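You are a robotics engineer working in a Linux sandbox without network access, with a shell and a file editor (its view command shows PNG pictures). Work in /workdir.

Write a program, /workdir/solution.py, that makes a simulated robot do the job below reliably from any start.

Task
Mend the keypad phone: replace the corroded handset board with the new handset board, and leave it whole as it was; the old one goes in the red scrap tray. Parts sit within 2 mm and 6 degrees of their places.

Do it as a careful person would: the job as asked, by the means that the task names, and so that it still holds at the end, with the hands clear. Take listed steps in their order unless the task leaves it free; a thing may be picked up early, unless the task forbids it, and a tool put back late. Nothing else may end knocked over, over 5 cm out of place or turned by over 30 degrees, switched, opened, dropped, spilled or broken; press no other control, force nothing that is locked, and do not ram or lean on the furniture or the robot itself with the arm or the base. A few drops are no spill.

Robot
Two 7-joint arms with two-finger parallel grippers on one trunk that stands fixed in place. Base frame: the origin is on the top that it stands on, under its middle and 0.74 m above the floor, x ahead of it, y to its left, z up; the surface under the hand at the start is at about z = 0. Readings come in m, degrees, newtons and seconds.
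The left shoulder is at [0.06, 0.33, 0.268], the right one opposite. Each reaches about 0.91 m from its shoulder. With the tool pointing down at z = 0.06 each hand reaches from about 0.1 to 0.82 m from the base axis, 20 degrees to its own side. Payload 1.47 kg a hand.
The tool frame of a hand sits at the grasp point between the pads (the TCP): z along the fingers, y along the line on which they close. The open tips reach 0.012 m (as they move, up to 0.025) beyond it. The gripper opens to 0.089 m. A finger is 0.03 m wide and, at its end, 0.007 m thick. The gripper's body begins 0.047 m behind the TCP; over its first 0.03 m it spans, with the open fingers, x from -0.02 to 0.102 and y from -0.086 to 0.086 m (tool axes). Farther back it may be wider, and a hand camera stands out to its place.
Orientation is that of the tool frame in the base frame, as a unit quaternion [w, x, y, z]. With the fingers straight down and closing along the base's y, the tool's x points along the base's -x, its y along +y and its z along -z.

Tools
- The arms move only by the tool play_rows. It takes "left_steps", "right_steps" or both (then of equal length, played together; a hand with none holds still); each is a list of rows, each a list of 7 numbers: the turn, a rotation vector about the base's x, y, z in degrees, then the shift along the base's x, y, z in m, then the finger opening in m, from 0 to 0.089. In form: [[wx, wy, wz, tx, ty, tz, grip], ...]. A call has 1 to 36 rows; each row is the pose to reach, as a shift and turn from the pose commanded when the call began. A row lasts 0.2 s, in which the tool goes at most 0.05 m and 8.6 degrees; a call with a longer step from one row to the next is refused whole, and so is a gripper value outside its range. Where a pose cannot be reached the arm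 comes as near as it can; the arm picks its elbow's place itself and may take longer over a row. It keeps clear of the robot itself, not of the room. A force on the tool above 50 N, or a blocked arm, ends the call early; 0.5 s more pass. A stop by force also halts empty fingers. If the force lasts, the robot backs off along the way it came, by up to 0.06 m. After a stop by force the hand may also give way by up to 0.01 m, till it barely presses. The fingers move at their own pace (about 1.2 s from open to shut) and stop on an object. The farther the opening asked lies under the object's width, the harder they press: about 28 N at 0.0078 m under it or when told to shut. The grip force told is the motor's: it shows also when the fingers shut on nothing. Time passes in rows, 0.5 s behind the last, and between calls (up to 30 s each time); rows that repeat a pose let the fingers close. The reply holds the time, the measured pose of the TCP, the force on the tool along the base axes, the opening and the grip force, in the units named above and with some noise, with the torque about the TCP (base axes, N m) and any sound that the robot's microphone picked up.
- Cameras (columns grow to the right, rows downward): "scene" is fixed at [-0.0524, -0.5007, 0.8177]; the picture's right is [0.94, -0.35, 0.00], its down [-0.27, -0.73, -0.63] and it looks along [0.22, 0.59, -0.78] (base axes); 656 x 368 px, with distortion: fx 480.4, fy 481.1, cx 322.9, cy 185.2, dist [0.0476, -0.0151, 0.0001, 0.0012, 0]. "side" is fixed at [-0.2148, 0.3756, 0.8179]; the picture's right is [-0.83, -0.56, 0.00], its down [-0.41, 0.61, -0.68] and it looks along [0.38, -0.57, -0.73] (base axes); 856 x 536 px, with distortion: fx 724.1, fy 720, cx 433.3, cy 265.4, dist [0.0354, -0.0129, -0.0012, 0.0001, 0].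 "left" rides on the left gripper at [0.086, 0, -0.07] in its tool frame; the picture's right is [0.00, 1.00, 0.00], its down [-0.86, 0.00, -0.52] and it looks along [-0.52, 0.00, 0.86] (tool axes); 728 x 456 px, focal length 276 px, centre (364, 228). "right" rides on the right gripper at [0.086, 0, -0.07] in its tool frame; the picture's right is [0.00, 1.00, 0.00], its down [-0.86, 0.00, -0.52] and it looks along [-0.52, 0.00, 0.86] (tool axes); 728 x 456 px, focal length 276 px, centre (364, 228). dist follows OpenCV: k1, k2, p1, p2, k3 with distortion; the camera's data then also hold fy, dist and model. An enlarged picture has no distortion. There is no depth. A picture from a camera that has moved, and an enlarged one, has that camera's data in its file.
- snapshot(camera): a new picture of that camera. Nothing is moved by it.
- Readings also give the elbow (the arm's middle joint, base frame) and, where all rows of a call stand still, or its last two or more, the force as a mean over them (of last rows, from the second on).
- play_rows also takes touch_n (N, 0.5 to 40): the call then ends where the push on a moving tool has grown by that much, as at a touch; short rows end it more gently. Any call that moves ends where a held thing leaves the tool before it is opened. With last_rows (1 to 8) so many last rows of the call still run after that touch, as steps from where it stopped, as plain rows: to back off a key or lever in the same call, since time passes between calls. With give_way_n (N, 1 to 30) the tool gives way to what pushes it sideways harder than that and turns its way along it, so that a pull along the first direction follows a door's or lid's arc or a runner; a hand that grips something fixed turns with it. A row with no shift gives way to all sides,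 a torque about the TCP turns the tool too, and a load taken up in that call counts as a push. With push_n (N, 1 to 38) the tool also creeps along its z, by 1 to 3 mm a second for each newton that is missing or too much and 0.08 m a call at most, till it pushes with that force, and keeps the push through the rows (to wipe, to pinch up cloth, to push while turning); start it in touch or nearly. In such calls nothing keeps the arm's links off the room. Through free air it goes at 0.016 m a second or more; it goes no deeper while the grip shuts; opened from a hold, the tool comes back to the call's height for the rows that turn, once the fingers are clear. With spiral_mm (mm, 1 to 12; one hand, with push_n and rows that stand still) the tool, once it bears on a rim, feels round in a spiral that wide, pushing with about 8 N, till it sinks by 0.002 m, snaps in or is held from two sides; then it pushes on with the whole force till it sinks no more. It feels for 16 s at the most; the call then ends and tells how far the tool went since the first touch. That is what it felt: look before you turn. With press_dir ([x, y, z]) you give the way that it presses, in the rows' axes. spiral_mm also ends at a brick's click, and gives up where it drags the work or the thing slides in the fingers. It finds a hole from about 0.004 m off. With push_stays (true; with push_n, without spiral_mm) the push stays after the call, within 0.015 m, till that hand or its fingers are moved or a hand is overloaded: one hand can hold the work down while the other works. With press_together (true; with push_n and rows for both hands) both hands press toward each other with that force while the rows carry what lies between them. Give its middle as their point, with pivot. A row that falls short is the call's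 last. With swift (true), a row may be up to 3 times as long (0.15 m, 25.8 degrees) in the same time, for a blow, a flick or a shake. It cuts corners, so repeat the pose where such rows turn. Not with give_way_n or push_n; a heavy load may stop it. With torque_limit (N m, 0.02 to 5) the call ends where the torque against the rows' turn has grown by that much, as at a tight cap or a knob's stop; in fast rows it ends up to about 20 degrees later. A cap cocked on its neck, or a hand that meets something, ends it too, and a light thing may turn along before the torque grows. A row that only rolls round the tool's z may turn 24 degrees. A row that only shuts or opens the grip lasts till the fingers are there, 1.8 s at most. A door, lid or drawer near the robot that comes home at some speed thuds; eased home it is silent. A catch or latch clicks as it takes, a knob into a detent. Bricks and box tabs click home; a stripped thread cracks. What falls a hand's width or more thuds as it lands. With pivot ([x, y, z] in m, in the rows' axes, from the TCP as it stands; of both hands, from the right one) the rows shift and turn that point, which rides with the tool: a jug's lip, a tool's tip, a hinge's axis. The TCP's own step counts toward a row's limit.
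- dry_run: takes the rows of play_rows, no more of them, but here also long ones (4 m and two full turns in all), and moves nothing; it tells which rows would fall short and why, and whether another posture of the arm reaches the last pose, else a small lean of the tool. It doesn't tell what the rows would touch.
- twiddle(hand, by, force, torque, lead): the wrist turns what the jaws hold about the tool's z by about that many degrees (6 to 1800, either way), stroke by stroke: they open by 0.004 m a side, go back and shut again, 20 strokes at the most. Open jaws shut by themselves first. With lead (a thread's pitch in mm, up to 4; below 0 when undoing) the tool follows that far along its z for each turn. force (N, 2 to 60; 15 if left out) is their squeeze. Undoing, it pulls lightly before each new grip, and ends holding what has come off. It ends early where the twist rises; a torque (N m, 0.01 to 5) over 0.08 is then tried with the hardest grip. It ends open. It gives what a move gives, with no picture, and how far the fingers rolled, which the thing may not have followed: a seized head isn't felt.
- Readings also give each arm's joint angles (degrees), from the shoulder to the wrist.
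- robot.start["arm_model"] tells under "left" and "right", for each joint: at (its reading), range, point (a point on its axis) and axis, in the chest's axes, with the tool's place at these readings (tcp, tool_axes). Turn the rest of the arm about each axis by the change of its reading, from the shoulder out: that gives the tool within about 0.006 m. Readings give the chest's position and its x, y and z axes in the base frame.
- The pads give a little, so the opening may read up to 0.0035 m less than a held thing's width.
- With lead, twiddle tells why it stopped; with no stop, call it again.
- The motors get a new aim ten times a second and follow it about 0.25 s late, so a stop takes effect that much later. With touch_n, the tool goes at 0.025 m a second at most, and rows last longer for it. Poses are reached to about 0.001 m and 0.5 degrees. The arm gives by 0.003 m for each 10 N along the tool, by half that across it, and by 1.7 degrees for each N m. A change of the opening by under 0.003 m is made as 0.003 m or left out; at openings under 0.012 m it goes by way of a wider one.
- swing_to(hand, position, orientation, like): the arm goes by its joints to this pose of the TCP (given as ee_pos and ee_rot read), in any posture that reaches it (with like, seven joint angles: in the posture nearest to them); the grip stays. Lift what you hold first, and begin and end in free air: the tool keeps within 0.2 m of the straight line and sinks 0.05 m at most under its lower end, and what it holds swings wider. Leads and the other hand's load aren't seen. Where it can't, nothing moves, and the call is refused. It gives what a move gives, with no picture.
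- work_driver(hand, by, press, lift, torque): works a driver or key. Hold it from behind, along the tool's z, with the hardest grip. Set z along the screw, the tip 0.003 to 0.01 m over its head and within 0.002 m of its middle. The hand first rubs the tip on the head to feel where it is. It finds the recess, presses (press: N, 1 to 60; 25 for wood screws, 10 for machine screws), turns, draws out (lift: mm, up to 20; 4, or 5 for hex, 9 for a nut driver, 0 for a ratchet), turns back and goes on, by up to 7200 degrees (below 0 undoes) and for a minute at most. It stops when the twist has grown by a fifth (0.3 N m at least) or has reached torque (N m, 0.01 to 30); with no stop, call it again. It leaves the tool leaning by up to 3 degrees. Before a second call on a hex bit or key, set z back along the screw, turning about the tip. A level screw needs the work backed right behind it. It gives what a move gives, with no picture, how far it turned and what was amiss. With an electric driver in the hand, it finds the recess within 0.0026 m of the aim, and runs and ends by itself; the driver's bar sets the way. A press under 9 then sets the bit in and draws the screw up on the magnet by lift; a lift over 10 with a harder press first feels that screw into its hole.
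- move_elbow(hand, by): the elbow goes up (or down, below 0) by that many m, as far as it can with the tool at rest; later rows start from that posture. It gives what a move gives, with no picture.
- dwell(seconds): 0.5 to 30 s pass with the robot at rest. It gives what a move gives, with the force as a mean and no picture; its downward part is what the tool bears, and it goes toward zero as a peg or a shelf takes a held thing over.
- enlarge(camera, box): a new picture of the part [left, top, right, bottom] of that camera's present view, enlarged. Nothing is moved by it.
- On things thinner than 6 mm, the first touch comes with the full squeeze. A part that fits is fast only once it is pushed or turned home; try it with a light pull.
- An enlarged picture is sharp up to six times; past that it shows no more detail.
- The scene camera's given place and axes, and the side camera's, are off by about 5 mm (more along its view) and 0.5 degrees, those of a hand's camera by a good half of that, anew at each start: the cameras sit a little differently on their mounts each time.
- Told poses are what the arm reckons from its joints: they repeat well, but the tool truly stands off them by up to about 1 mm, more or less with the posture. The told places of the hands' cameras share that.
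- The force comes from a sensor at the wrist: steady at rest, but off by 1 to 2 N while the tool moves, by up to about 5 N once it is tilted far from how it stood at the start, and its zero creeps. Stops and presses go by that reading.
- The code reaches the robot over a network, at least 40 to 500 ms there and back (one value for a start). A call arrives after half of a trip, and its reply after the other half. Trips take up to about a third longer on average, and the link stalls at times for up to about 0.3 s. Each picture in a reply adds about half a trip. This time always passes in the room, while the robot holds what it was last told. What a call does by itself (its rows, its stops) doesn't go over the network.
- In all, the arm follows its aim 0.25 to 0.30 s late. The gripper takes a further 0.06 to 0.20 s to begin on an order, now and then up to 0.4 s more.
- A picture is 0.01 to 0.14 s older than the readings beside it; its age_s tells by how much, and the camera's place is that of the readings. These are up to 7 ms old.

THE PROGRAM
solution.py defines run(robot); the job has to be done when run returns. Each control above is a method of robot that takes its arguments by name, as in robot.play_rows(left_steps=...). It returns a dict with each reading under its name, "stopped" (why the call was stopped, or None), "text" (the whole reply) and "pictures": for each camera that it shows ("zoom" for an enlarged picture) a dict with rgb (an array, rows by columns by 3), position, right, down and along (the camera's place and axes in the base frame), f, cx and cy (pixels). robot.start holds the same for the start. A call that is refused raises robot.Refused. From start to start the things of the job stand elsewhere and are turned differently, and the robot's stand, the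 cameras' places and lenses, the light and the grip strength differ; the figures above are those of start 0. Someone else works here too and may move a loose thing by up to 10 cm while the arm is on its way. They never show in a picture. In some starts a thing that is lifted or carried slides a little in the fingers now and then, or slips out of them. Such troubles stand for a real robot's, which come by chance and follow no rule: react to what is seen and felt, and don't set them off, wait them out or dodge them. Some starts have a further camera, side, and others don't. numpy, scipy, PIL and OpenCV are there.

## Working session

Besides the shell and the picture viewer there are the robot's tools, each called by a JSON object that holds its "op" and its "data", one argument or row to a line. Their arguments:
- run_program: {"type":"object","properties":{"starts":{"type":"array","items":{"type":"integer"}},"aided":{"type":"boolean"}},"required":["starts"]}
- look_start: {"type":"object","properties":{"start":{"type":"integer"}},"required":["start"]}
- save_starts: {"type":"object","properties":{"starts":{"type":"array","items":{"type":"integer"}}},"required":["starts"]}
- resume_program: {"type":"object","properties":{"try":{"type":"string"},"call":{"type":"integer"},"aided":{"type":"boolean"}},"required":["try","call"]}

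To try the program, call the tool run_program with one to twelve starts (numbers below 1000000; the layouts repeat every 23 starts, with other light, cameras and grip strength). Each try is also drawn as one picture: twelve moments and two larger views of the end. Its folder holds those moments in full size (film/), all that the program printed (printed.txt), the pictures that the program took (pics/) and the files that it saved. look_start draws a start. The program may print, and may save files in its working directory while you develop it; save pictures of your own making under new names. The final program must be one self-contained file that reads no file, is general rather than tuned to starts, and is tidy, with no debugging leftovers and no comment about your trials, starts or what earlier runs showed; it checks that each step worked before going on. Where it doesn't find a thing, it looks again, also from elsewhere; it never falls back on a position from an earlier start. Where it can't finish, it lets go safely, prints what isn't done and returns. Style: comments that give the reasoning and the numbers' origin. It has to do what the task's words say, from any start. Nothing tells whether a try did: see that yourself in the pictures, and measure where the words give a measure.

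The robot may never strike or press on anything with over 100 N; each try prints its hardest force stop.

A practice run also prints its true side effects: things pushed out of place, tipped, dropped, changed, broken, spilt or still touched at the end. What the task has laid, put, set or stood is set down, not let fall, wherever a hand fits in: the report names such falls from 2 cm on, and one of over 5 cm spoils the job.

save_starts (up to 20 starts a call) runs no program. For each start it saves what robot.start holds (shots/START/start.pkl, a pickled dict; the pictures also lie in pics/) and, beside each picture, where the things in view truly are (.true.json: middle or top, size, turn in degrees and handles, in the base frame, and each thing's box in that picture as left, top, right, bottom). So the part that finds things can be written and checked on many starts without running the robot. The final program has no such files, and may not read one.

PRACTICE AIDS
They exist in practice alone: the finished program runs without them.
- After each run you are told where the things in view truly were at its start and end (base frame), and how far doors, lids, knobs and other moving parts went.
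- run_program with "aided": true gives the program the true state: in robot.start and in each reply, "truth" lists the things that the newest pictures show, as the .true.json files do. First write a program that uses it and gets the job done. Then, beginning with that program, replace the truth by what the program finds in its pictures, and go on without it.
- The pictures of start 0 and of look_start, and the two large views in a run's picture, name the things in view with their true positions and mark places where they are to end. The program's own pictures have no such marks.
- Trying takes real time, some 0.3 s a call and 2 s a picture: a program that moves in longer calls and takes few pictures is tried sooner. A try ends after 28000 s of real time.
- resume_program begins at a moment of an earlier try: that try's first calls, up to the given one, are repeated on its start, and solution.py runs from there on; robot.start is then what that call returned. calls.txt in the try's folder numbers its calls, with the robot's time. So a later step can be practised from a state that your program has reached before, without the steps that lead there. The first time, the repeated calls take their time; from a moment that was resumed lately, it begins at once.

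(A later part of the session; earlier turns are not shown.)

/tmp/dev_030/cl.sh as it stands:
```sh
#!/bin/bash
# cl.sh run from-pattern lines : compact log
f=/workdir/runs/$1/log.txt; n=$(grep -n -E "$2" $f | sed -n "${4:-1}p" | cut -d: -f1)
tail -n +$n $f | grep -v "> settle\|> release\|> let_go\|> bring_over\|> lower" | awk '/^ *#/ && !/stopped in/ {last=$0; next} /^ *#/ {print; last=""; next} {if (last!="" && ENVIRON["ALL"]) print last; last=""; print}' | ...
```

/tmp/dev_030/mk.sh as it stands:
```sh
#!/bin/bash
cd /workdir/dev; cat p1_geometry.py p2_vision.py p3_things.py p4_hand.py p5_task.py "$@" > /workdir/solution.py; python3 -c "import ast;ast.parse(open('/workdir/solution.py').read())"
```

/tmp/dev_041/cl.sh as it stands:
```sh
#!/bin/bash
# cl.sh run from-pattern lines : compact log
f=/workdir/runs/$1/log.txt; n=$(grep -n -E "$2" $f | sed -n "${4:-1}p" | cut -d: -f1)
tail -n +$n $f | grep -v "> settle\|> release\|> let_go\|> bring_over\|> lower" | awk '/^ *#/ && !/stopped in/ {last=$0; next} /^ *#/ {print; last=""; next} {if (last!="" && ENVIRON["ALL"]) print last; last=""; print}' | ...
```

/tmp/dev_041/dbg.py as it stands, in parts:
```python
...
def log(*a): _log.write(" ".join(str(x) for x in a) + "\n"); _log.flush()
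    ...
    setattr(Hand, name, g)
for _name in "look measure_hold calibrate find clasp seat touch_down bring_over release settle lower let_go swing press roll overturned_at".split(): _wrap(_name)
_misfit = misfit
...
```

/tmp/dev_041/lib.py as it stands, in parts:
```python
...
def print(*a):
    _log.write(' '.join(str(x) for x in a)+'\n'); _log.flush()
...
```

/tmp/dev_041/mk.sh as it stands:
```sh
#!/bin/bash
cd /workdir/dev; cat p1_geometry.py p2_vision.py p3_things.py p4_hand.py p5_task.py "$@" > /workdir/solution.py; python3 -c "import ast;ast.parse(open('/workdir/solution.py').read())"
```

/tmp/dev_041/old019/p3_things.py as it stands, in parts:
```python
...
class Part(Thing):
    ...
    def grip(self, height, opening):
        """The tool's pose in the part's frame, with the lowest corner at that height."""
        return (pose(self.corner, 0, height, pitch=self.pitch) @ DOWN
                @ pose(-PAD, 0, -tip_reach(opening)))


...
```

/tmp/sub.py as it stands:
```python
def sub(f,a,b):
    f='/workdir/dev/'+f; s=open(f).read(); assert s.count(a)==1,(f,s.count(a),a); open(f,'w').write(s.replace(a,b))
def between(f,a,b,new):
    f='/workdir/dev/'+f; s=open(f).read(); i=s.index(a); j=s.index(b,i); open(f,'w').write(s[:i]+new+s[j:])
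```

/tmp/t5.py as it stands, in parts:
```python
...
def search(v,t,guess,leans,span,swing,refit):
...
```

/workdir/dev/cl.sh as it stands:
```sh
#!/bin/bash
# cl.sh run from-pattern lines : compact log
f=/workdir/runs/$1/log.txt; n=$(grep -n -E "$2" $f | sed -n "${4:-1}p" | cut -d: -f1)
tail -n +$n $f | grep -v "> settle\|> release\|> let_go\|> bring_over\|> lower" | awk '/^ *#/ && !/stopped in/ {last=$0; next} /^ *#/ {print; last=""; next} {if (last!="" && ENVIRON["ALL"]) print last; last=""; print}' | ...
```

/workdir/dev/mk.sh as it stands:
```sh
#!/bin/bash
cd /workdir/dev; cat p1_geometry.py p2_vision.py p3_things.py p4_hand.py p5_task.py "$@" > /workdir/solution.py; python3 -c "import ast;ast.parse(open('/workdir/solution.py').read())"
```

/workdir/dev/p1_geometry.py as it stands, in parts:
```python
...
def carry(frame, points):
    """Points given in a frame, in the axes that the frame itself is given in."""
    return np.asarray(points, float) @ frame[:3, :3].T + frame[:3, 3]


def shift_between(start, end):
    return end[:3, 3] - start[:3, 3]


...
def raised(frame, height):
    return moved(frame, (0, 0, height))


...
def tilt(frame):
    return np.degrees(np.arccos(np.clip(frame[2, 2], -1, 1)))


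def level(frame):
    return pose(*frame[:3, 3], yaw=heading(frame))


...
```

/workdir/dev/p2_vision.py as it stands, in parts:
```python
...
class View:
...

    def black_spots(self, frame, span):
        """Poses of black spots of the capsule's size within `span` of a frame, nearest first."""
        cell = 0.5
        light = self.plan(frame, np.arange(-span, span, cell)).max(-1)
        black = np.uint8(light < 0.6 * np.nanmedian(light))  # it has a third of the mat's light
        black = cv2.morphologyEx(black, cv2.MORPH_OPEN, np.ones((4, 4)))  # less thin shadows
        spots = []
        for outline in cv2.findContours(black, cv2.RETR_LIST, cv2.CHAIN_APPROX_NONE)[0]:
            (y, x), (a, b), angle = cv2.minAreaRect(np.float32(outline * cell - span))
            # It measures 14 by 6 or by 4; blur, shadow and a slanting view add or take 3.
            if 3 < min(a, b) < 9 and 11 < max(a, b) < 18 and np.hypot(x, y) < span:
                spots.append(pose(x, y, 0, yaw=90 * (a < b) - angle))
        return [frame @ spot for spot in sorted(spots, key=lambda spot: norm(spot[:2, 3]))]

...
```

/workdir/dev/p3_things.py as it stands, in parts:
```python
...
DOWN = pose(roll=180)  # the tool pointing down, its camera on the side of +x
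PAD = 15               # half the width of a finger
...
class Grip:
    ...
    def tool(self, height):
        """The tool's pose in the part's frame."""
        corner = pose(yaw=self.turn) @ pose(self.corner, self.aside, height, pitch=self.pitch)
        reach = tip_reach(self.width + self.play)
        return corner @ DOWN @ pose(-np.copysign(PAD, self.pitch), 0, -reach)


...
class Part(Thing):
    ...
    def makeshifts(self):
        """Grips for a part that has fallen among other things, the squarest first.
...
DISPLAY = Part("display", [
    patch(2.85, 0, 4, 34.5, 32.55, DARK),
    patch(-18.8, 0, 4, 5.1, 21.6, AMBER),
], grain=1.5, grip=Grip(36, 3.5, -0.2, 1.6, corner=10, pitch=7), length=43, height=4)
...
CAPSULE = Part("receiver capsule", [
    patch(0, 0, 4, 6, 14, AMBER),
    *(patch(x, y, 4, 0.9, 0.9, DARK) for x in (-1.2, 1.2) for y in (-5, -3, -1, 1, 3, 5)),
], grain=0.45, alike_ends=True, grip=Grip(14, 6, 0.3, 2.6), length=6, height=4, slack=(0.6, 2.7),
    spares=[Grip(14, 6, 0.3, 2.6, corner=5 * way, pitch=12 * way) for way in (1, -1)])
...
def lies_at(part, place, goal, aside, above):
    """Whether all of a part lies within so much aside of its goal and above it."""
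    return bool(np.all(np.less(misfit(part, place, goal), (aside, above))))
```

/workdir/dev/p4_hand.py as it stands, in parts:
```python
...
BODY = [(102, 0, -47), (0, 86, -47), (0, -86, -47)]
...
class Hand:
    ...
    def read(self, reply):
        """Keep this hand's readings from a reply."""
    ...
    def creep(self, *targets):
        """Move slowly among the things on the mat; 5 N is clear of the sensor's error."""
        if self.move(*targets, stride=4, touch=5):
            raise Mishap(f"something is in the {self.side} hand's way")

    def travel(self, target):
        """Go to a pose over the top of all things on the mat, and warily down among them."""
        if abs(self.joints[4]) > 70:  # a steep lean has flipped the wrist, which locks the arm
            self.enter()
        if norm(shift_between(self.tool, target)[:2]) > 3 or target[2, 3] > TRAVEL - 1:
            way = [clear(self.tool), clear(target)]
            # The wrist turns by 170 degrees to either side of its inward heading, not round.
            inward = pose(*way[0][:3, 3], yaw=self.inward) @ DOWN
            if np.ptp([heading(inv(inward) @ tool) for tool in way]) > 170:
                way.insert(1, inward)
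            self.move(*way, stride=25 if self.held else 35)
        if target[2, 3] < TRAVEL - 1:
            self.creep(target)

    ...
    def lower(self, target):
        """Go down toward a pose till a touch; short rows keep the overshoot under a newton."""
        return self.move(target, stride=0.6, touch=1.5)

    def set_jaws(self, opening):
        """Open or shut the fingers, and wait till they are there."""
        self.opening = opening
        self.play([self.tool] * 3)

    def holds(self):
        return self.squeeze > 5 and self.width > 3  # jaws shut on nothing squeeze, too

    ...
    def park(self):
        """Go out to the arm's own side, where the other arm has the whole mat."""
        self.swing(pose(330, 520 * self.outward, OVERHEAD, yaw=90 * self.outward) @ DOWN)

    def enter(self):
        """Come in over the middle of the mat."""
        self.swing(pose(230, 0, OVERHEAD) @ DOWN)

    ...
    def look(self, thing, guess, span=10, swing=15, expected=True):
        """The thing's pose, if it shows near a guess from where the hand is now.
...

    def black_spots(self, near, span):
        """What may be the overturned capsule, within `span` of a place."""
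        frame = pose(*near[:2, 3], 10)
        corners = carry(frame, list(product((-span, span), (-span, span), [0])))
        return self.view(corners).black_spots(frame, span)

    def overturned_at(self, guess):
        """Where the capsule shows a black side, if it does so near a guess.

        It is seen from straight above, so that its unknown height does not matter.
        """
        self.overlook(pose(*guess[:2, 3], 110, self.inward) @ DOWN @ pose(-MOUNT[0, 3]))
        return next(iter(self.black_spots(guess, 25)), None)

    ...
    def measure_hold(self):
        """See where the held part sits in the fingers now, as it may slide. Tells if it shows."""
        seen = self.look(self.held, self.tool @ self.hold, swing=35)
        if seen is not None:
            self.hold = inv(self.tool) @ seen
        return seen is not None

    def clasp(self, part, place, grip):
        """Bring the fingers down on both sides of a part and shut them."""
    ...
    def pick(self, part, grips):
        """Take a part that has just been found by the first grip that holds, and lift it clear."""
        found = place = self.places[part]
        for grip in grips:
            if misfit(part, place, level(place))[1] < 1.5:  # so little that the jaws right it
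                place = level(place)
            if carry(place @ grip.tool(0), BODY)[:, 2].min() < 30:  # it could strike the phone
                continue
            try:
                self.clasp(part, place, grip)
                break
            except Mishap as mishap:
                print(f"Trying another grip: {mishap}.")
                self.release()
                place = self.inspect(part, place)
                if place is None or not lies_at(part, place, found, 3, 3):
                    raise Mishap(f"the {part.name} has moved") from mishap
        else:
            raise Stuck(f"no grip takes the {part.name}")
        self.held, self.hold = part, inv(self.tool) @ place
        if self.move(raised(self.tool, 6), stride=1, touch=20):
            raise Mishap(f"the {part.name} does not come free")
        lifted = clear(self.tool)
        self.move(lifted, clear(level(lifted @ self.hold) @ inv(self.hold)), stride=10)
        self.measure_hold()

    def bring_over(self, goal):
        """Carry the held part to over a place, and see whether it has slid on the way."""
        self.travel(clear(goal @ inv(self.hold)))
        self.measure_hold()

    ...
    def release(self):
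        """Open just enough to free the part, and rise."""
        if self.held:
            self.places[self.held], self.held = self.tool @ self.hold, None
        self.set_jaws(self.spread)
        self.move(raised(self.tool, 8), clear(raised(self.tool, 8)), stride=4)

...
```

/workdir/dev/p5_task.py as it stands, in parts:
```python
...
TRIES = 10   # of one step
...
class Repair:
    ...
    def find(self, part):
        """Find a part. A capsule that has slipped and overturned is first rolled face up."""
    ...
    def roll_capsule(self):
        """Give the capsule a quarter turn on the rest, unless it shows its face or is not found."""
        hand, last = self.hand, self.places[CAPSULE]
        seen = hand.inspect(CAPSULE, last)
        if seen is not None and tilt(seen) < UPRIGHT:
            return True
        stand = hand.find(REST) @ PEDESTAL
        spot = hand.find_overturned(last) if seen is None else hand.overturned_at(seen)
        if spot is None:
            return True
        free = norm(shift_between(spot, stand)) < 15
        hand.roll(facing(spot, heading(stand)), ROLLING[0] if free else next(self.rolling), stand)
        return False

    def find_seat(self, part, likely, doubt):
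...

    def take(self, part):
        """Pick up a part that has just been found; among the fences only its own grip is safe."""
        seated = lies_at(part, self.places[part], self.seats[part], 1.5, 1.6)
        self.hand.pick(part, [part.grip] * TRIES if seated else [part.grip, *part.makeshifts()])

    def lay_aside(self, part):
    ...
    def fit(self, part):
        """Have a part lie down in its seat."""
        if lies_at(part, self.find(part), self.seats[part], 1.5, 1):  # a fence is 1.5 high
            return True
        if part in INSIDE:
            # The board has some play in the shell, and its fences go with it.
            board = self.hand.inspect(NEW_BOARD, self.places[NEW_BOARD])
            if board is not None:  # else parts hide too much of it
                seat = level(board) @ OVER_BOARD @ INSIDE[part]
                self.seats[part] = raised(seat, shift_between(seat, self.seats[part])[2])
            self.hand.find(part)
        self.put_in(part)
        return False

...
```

View /tmp/m.png

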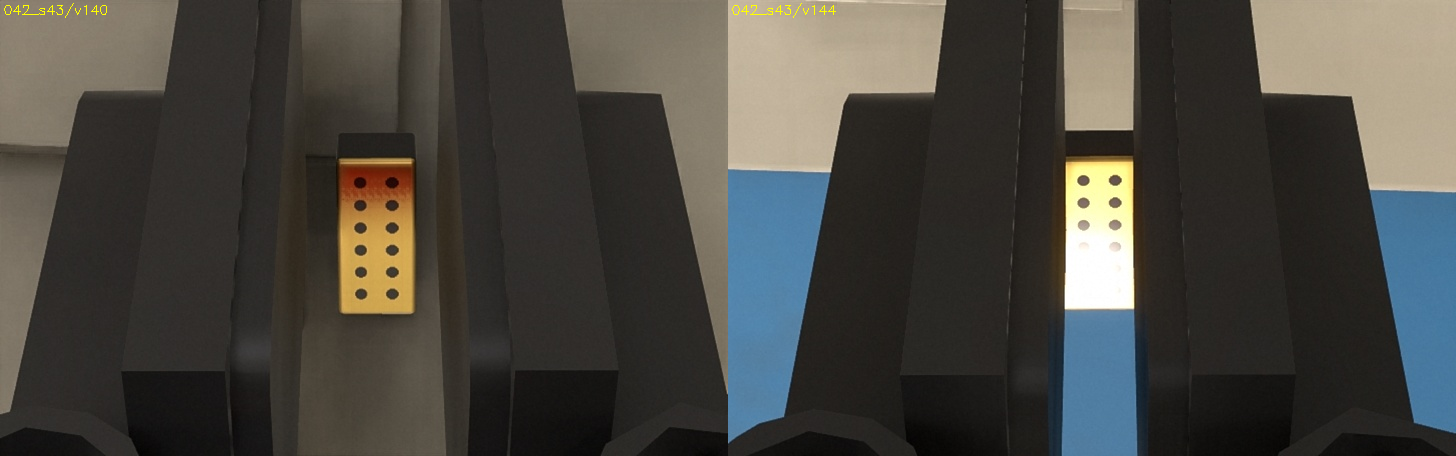

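```bash
cd /workdir; cat > /tmp/e3.py <<'EOF'
exec(open('/tmp/sub.py').read())
sub('p2_vision.py','''    def black_spots(self, frame, span):
        """Poses of black spots of the capsule's size within `span` of a frame, nearest first."""
''','''    def black_spots(self, frame, span, shortest):
        """Poses of black spots of the capsule's size within `span` of a frame, nearest first."""
''')
sub('p2_vision.py','''and 11 < max(a, b) < 18 and''','''and shortest < max(a, b) < 18 and''')
sub('p2_vision.py','''            # It measures 14 by 6 or by 4; blur, shadow and a slanting view add or take 3.
''','''            # It measures 14 by 6 by 4; blur, shadow and a slanting view add up to 4.
''')
sub('p4_hand.py','''    def black_spots(self, near, span):
''','''    def black_spots(self, near, span, shortest=11):
''')
sub('p4_hand.py','''.black_spots(frame, span)
''','''.black_spots(frame, span, shortest)
''')
sub('p4_hand.py','''        It is seen from straight above, so that its unknown height does not matter.
''','''        It is seen from straight above, so that its unknown height does not matter. Standing
        on end, it is short from there.
''')
sub('p4_hand.py','''self.black_spots(guess, 25)), None)''','''self.black_spots(guess, 25, shortest=4.5)), None)''')
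sub('p4_hand.py','''which locks the arm
            self.enter()
''','''which locks the arm
            with suppress(self.robot.Refused):
                self.park()  # a long swing gives it room to turn back
            self.enter()
''')
sub('p4_hand.py','''        seen = self.look(self.held, self.tool @ self.hold, swing=35)
        if seen is not None:
            self.hold = inv(self.tool) @ seen
        return seen is not None
''','''        guess = self.tool @ self.hold
        seen = self.look(self.held, guess, swing=35)
        if seen is None or norm(shift_between(guess, seen)) > PAD:  # that would be off the pads
            return False
        self.hold = inv(self.tool) @ seen
        return True
''')
sub('p4_hand.py','''            if carry(place @ grip.tool(0), BODY)[:, 2].min() < 30:  # it could strike the phone
                continue
''','''            tool = place @ grip.tool(0)
            if carry(tool, BODY)[:, 2].min() < 30 or tilt(tool @ DOWN) > 45:
                continue  # the gripper could strike the phone, or the wrist flip
''')
sub('p4_hand.py','''    def bring_over(self, goal):
''','''    def shunt(self, part, goal):
        """Lift a part that has just been found barely over its fence, and set it down close by."""
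        place = level(self.places[part])
        self.clasp(part, place, part.grip)
        self.held, self.hold = part, inv(self.tool) @ place
        self.creep(raised(self.tool, 4), raised(goal, 4) @ inv(self.hold))
        self.lower(raised(self.tool, -7))
        self.release()

    def bring_over(self, goal):
''')
sub('p5_task.py','''    def take(self, part):
        """Pick up a part that has just been found; among the fences only its own grip is safe."""
        seated = lies_at(part, self.places[part], self.seats[part], 1.5, 1.6)
        self.hand.pick(part, [part.grip] * TRIES if seated else [part.grip, *part.makeshifts()])
''','''    def fenced_in(self, part):
        """Whether a part was last seen in its seat, or at most on the fence round it."""
        return lies_at(part, self.places[part], self.seats[part], 1.5, 1.6)

    def take(self, part):
        """Pick up a part that has just been found; among the fences only its own grip is safe."""
        others = [part.grip] * TRIES if self.fenced_in(part) else part.makeshifts()
        self.hand.pick(part, [part.grip, *others])
''')
sub('p5_task.py','''            return True
        self.take(part)
        hand.bring_over(goal)
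''','''            return True
        if part is CAPSULE and self.fenced_in(part):
            # The fence leaves the pads only its top 2 mm, too poor a hold for a long way. In
            # the display's empty bay they reach down to its foot.
            hand.shunt(part, self.seats[DISPLAY])
            self.find(part)
        self.take(part)
        hand.bring_over(goal)
''')
sub('p5_task.py','''            # The board has some play in the shell, and its fences go with it.
''','''            # The board has some play in the shell, and its fences go with it. Heights are
            # seen less well, so the seat's is the mean of the two measures.
''')
sub('p5_task.py','''shift_between(seat, self.seats[part])[2])''','''shift_between(seat, self.seats[part])[2] / 2)''')
sub('dbg.py','press roll overturned_at"','press roll overturned_at shunt"')
EOF
python3 /tmp/e3.py; cat dev/r1.sh dev/res.py; grep -n "slipped" -B2 runs/042_start50/log.txt | cut -c1-100; sed -n 88,98p runs/042_start50/calls.txt | cut -c1-120
```

```text
#!/bin/bash
cd /workdir; c=$(grep " cal v" runs/$1/log.txt | head -1 | sed 's/.*cal v[0-9]* //; s/\[.*//'); sed "s/@CAL@/$c/; s/@NEAR@/$2/" dev/r1.py > dev/r1_.py; dev/mk.sh dbg.py res.py r1_.py

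def resumed(robot, side, cal):
    import re
    robot.start['pictures'] = {s: robot.snapshot(camera=s)['pictures'][s] for s in (side,)}
    o = robot.dwell(seconds=0.5); robot.start.update({k: v for k, v in o.items() if k != 'pictures'})
    h = Hand(robot, side, {})
    a, b = [[float(x) for x in re.split(r"[ |]", g)] for g in re.findall(r"\(([^)]*)\)", cal)]
    h.mount_error, h.mount, h.calibrated = pose(*a), pose(*b), True
    h.opening = h.width
    return h
193- > bring_over (206.54 184.98 5.62|-0.08 0.00 0.00) 
194-      #92 t175 r (218.30 115.20 66.20|-0.46 -0.12 -0.11) F [0.4, 0.1, -0.1] w6.2 0.0 stopped in 
195:PRINT Trying again: the receiver capsule slipped out of the fingers.
88 168.4 s play_rows
89 170.7 s play_rows
90 172.2 s play_rows
91 172.5 s enlarge
92 174.8 s play_rows
93 176.5 s play_rows
94 178.4 s play_rows
95 181.0 s play_rows
96 181.2 s enlarge
97 183.7 s play_rows
98 183.9 s enlarge
```

```bash
cd /workdir; cat dev/r1.py; dev/r1.sh 042_start50 "218,115,39"
```

```text
CAL = "@CAL@"; NEAR = pose(@NEAR@)
def run(robot):
    h = resumed(robot, "right", CAL)
    robot.start["pictures"]["left"] = robot.start["pictures"]["right"]
    repair = Repair(robot); h.places = repair.places; repair.right = repair.hand = h
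    repair.places[CAPSULE] = NEAR; repair.places[REST] = pose(185, 185, 7)
    find = h.find; first = [1]
    def f(thing):
        if thing is CAPSULE and first: first.pop(); raise Stuck("skipped")
        return find(thing)
    h.find = f
    try:
        repair.seats[COVER] = pose(190, 0, 26)
        repair.persist(partial(repair.lay_aside, CAPSULE)); print("done")
    except Exception: log(traceback.format_exc()); print(traceback.format_exc()[-400:])
```

{"op": "resume_program", "data": {
  "try": "042_start50",
  "call": 94
}}

```text
start 50: the program ran to its end; ended at 548 s after 166 calls; force stops 0; side effects: none; picture: runs/043_start50/film.png
truly, at the start (base frame, m): new handset board middle [0.114, -0.145, 0.015], turned -90.0 degrees; keypad middle [0.163, 0.0, 0.031], turned -90.0 degrees; small display middle [0.211, 0.0, 0.029], turned -90.0 degrees; front cover middle [0.19, 0.0, 0.029], turned -90.0 degrees; scrap top [0.261, -0.216, 0.006], turned -89.0 degrees; leaflet middle [0.501, 0.066, 0.133], turned -82.0 degrees; red scrap tray middle [0.261, -0.216, 0.015], turned -89.0 degrees; washer middle [0.247, -0.447, 0.015], turned -90.0 degrees; washer middle [0.247, -0.492, 0.015], turned -90.0 degrees; clamp jaw middle [0.18, -0.451, 0.015], turned -90.0 degrees; purple board rest middle [0.114, -0.183, 0.008], turned -90.0 degrees; cream cover rest middle [0.185, 0.185, 0.008], turned -90.0 degrees; thumb nut middle [0.247, -0.56, 0.014], turned -90.0 degrees; grey clamp rest middle [0.185, -0.515, 0.008], turned -90.0 degrees
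truly, at the end (base frame, m): new handset board middle [0.114, -0.145, 0.015], turned -90.0 degrees; keypad middle [0.162, 0.18, 0.01], turned -90.0 degrees; small display middle [0.25, 0.181, 0.009], turned -90.0 degrees; receiver capsule middle [0.234, 0.064, 0.009], turned -179.0 degrees; front cover middle [0.217, 0.238, 0.01], turned -90.0 degrees; corroded handset board middle [0.19, 0.0, 0.027], turned -90.0 degrees; scrap top [0.261, -0.216, 0.006], turned -89.0 degrees; cream cover rest middle [0.185, 0.185, 0.008], turned -90.0 degrees; leaflet middle [0.501, 0.066, 0.133], turned -82.0 degrees; purple board rest middle [0.114, -0.183, 0.008], turned -90.0 degrees; red scrap tray middle [0.261, -0.216, 0.015], turned -89.0 degrees; brown return box right front ear middle [0.271, 0.631, 0.002], turned to -0.0 degrees (shut 90.0, open 0.0); mended orange phone middle [0.15, 0.465, 0.008], turned -90.0 degrees; brown return box inner wall middle [0.15, 0.577, 0.002], turned to -0.0 degrees (shut 90.0, open 0.0); brown return box wall top middle [0.15, 0.605, 0.002], turned to -0.0 degrees (shut 90.0, open 0.0); brown return box front wall middle [0.15, 0.632, 0.002], turned to -0.0 degrees (shut 90.0, open 0.0)
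truly, parts that move: brown return box right front ear turns from 90 (shut) to 0 (open) degrees: -0 at the start, -0 to -0 on the way, -0 at the end; brown return box inner wall turns from 90 (shut) to 0 (open) degrees: -0 at the start, -0 to -0 on the way, -0 at the end; brown return box wall top turns from 90 (shut) to 0 (open) degrees: -0 at the start, -0 to -0 on the way, -0 at the end; brown return box front wall turns from 90 (shut) to 0 (open) degrees: -0 at the start, -0 to -0 on the way, -0 at the end; brown return box right side turns from 90 (shut) to 0 (open) degrees: 0 at the start, 0 to 0 on the way, 0 at the end; brown return box left front ear turns from 90 (shut) to 0 (open) degrees: -0 at the start, -0 to -0 on the way, -0 at the end
Trying again: the jaws shut to 6.2 mm, not on the receiver capsule.
Trying again: the jaws shut to 5.9 mm, not on the receiver capsule.
Trying again: the jaws shut to 5.9 mm, not on the receiver capsule.
Trying again: the jaws shut to 5.9 mm, not on the receiver capsule.
Trying again: the jaws shut to 6.2 mm, not on the receiver capsule.
Trying again: the right hand cannot reach there.
Trying again: the jaws shut to 6.2 mm, not on the receiver capsule.
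Trying again: the right hand cannot reach there.
Trying again: the right hand cannot reach there.
Trying again: the jaws shut to 5.9 mm, not on the receiver capsule.
^^^^^^^^^^^^^^^^^^
  File "solution.py", line 938, in find_seat
    place = facing(self.find(part), heading(likely))
                   ~~~~~~~~~^^^^^^
  File "solution.py", line 918, in find
    self.persist(self.roll_capsule)
    ~~~~~~~~~~~~^^^^^^^^^^^^^^^^^^^
  File "solution.py", line 910, in persist
    raise Stuck("several tries did not do it")
<run_path>.Stuck: several tries did not do it
```

```bash
cd /workdir; ALL=1 W=150 dev/cl.sh 043_start50 "> overturned_at" 200 1 | cut -c1-150 | grep "roll\|^v.*(\|PRINT\|T[0-9]\|w[56]\." | head -60
```

```text
v016 (229.2 63.6 10.0|-90.0 0.0 0.0)
> roll (229.2 63.6 10.0|90.0 0.0 0.0) G(t0 c-6 p-1 w14 a0) (201.4 145.7 12.3|89.9 0.0 0.0) 
#20 t222 r (229.3 72.9 27.4|90.1 -0.9 0.1) F [0.0, 0.1, 0.3] w22.2 0.1 T23
#21 t224 r (229.3 72.9 27.4|90.1 -0.9 0.1) F [0.0, 0.2, -0.1] w6.2 0.1  J [64, 15, 3, 137, 0, 28, -23]
PRINT Trying again: the jaws shut to 6.2 mm, not on the capsule.
v027 cream rest (185.2 185.0 5.4|-0.0 0.1 0.0) q 1.0 2
v031 (229.8 64.0 10.0|-90.0 0.0 0.0)
> roll (229.8 64.0 10.0|90.0 0.0 0.0) G(t180 c-6 p-1 w14 a0) (201.2 146.0 12.4|89.9 0.0 0.0) 
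#35 t263 r (230.2 55.2 35.1|-89.6 -0.8 0.0) F [0.4, 0.0, 0.5] w21.5 0.0 T9
#36 t265 r (230.2 55.2 35.1|-89.6 -0.8 -0.0) F [0.3, 0.0, 0.3] w5.9 1.5  J [74, 12, -7, 138, 2, 30, 154]
PRINT Trying again: the jaws shut to 5.9 mm, not on the capsule.
v042 cream rest (185.4 184.9 5.5|-0.0 0.0 0.0) q 1.0 2
v052 (231.0 63.8 10.0|-90.0 0.0 0.0)
> roll (231.0 63.8 10.0|90.0 0.0 0.0) G(t0 c-6 p-25 w14 a0) (201.3 145.9 12.5|89.9 0.0 0.0) 
#56 t310 r (230.8 61.6 31.3|90.2 -24.9 -0.0) F [0.5, 1.4, 1.2] w21.8 0.1 T22
#57 t312 r (230.8 61.6 31.2|90.2 -24.9 -0.0) F [0.6, 1.2, 0.8] w5.9 0.1  J [84, 12, -12, 144, 90, 10, -105]
PRINT Trying again: the jaws shut to 5.9 mm, not on the capsule.
v063 cream rest (185.4 185.0 5.4|-0.0 0.1 0.0) q 1.0 2
v073 (232.1 63.8 10.0|-90.0 0.0 0.0)
> roll (232.1 63.8 10.0|90.0 0.0 0.0) G(t180 c-6 p-25 w14 a0) (201.4 146.0 12.4|89.9 0.0 0.0) 
#77 t362 r (232.1 66.2 31.1|-89.9 -25.3 -0.1) F [-0.2, -1.1, 0.0] w21.8 0.0 T24
#78 t363 r (232.1 66.2 31.1|-89.9 -25.3 -0.1) F [-0.1, -1.1, -0.4] w5.9 0.1  J [111, 38, -45, 112, 18, 66, 146]
PRINT Trying again: the jaws shut to 5.9 mm, not on the capsule.
v084 cream rest (185.4 184.9 5.5|-0.0 0.1 -0.0) q 1.0 2
v094 (233.3 63.8 10.0|-90.0 0.0 0.0)
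> roll (233.3 63.8 10.0|90.0 0.0 0.0) G(t0 c-6 p-1 w14 a0) (201.3 145.9 12.5|89.9 0.0 0.0) 
#98 t409 r (233.0 72.5 27.3|89.9 -0.7 0.0) F [0.3, 0.5, 0.3] w21.8 0.0 T23
#99 t411 r (233.0 72.5 27.3|89.9 -0.6 0.1) F [0.5, 0.2, 0.1] w6.2 0.0  J [110, 21, -42, 135, 28, 32, -44]
PRINT Trying again: the jaws shut to 6.2 mm, not on the capsule.
v105 cream rest (185.3 185.0 5.6|-0.0 0.1 -0.0) q 1.0 2
PRINT Trying again: the right hand cannot reach there.
v116 cream rest (185.4 185.1 5.7|-0.0 0.0 0.0) q 1.0 2
v120 (233.7 64.4 10.0|-90.0 0.0 0.0)
> roll (233.7 64.4 10.0|90.0 0.0 0.0) G(t180 c-6 p-1 w14 a0) (201.4 146.1 12.7|89.9 0.0 0.0) 
#124 t467 r (233.6 55.5 35.1|-90.0 -0.7 -0.0) F [0.2, -0.1, 0.5] w22.2 0.0 T11
#125 t468 r (233.6 55.5 35.0|-90.0 -0.7 -0.0) F [0.3, -0.1, 0.0] w6.2 0.0  J [141, 46, -75, 133, 60, 52, 114]
PRINT Trying again: the jaws shut to 6.2 mm, not on the capsule.
v131 cream rest (185.5 184.8 5.5|-0.0 0.1 -0.0) q 1.0 2
PRINT Trying again: the right hand cannot reach there.
v142 cream rest (185.5 184.8 5.5|-0.0 0.1 -0.0) q 1.0 2
PRINT Trying again: the right hand cannot reach there.
v153 cream rest (185.4 184.8 5.7|-0.0 0.1 0.0) q 1.0 2
v157 (234.5 64.3 10.0|-90.0 0.0 0.0)
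> roll (234.5 64.3 10.0|90.0 0.0 0.0) G(t0 c-6 p-25 w14 a0) (201.4 145.8 12.7|89.9 0.0 0.0) 
#161 t541 r (234.4 62.1 31.3|90.0 -25.0 -0.0) F [0.7, 1.6, 0.6] w21.5 0.1 T24
#162 t543 r (234.4 62.1 31.3|90.0 -25.0 -0.0) F [0.5, 1.4, 0.5] w5.9 1.7  J [129, 22, -59, 144, 95, 25, -104]
PRINT Trying again: the jaws shut to 5.9 mm, not on the capsule.
PRINT ^^^^^^^^^^^^^^^^^^ File "solution.py", line 938, in find_seat place = facing(self.find(part), heading(likely)) ~~~~~~~~~^^^^^^ File "solution.py
```

```bash
cd /workdir; python3 - <<'EOF'
import re,glob,numpy as np
for side in 'rl':
  for pat in ('runs/042_start4[5789]/log.txt','runs/042_start5[12]/log.txt','runs/042_start5[34]/log.txt','runs/041_*/log.txt'):
    J=[]
    for f in glob.glob(pat):
        for l in open(f):
            m=re.search(r't\d+ %s \((\S+) (\S+) (\S+)\|.* J \[(.*)\]'%side,l)
            if m and float(m.group(3))<200: J.append([float(x) for x in m.group(4).split(',')])
    if J: J=np.array(J); print(side,pat,J.min(0),J.max(0))
EOF
```

```text
r runs/042_start4[5789]/log.txt [ 45. -21.   1.  97. -16.  28.  49.] [ 72.  39.  24. 155.  18.  61.  87.]
r runs/042_start5[12]/log.txt [ 48. -21.   2.  98. -14.  28.  50.] [ 72.  38.  20. 155.  17.  60.  86.]
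r runs/042_start5[34]/log.txt [  3. -34.  -5.  94. -26. -63. -58.] [ 82.  68.  52. 160.  20.  61.  86.]
r runs/041_*/log.txt [ 58. -21.   1.  94. -14.  12.  -7.] [ 72.  39.  22. 153.   9.  81.  84.]
l runs/042_start4[5789]/log.txt [ 48. -16.   1.  89. -20.  26. -30.] [ 68.  41.  20. 148.  20.  64.  97.]
l runs/042_start5[12]/log.txt [ 48. -16.   0.  91. -19.  35. -34.] [ 72.  41.  20. 148.  18.  64.  80.]
l runs/042_start5[34]/log.txt [ 51. -16.   1.  83. -14.  33. -14.] [ 71.  45.  20. 148.  21.  68.  78.]
```

```bash
cd /workdir; python3 - <<'EOF'
exec(open('/tmp/sub.py').read())
between('p4_hand.py','        self.set_jaws(max(grip.width - 8, 0))','        if not self.holds() or np.abs','''        widths = np.array([grip.width, part.grip.width, part.length])  # a part may turn square
        self.set_jaws(max(widths.min() - 8, 0))  # 8 mm under its width gives the full grip
''')
EOF
dev/r1.sh 042_start50 "218,115,39"
```

```text
(no output)
```

{"op": "resume_program", "data": {
  "try": "042_start50",
  "call": 94
}}

```text
start 50: the program ran to its end; ended at 304 s after 64 calls; force stops 0; side effects: none; picture: runs/044_start50/film.png
truly, at the start (base frame, m): new handset board middle [0.114, -0.145, 0.015], turned -90.0 degrees; keypad middle [0.163, 0.0, 0.031], turned -90.0 degrees; small display middle [0.211, 0.0, 0.029], turned -90.0 degrees; front cover middle [0.19, 0.0, 0.029], turned -90.0 degrees; scrap top [0.261, -0.216, 0.006], turned -89.0 degrees; leaflet middle [0.501, 0.066, 0.133], turned -82.0 degrees; red scrap tray middle [0.261, -0.216, 0.015], turned -89.0 degrees; washer middle [0.247, -0.447, 0.015], turned -90.0 degrees; washer middle [0.247, -0.492, 0.015], turned -90.0 degrees; clamp jaw middle [0.18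, -0.451, 0.015], turned -90.0 degrees; purple board rest middle [0.114, -0.183, 0.008], turned -90.0 degrees; cream cover rest middle [0.185, 0.185, 0.008], turned -90.0 degrees; thumb nut middle [0.247, -0.56, 0.014], turned -90.0 degrees; grey clamp rest middle [0.185, -0.515, 0.008], turned -90.0 degrees
truly, at the end (base frame, m): new handset board middle [0.114, -0.145, 0.015], turned -90.0 degrees; keypad middle [0.162, 0.18, 0.01], turned -90.0 degrees; small display middle [0.25, 0.181, 0.009], turned -90.0 degrees; receiver capsule middle [0.206, 0.185, 0.009], turned -90.0 degrees; front cover middle [0.217, 0.238, 0.01], turned -90.0 degrees; corroded handset board middle [0.19, 0.0, 0.027], turned -90.0 degrees; scrap top [0.261, -0.216, 0.006], turned -89.0 degrees; cream cover rest middle [0.185, 0.185, 0.008], turned -90.0 degrees; mended orange phone middle [0.15, 0.465, 0.008], turned -90.0 degrees; leaflet middle [0.501, 0.066, 0.133], turned -82.0 degrees; brown return box right front ear middle [0.271, 0.631, 0.002], turned to -0.0 degrees (shut 90.0, open 0.0); purple board rest middle [0.114, -0.183, 0.008], turned -90.0 degrees; brown return box inner wall middle [0.15, 0.577, 0.002], turned to -0.0 degrees (shut 90.0, open 0.0); brown return box wall top middle [0.15, 0.605, 0.002], turned to -0.0 degrees (shut 90.0, open 0.0); brown return box front wall middle [0.15, 0.632, 0.002], turned to -0.0 degrees (shut 90.0, open 0.0); red scrap tray middle [0.261, -0.216, 0.015], turned -89.0 degrees
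truly, parts that move: brown return box right front ear turns from 90 (shut) to 0 (open) degrees: -0 at the start, -0 to -0 on the way, -0 at the end; brown return box inner wall turns from 90 (shut) to 0 (open) degrees: -0 at the start, -0 to -0 on the way, -0 at the end; brown return box wall top turns from 90 (shut) to 0 (open) degrees: -0 at the start, -0 to -0 on the way, -0 at the end; brown return box front wall turns from 90 (shut) to 0 (open) degrees: -0 at the start, -0 to -0 on the way, -0 at the end; brown return box right side turns from 90 (shut) to 0 (open) degrees: 0 at the start, 0 to 0 on the way, 0 at the end
done
```

```bash
cd /workdir; dev/mk.sh dbg.py
```

```text
(no output)
```

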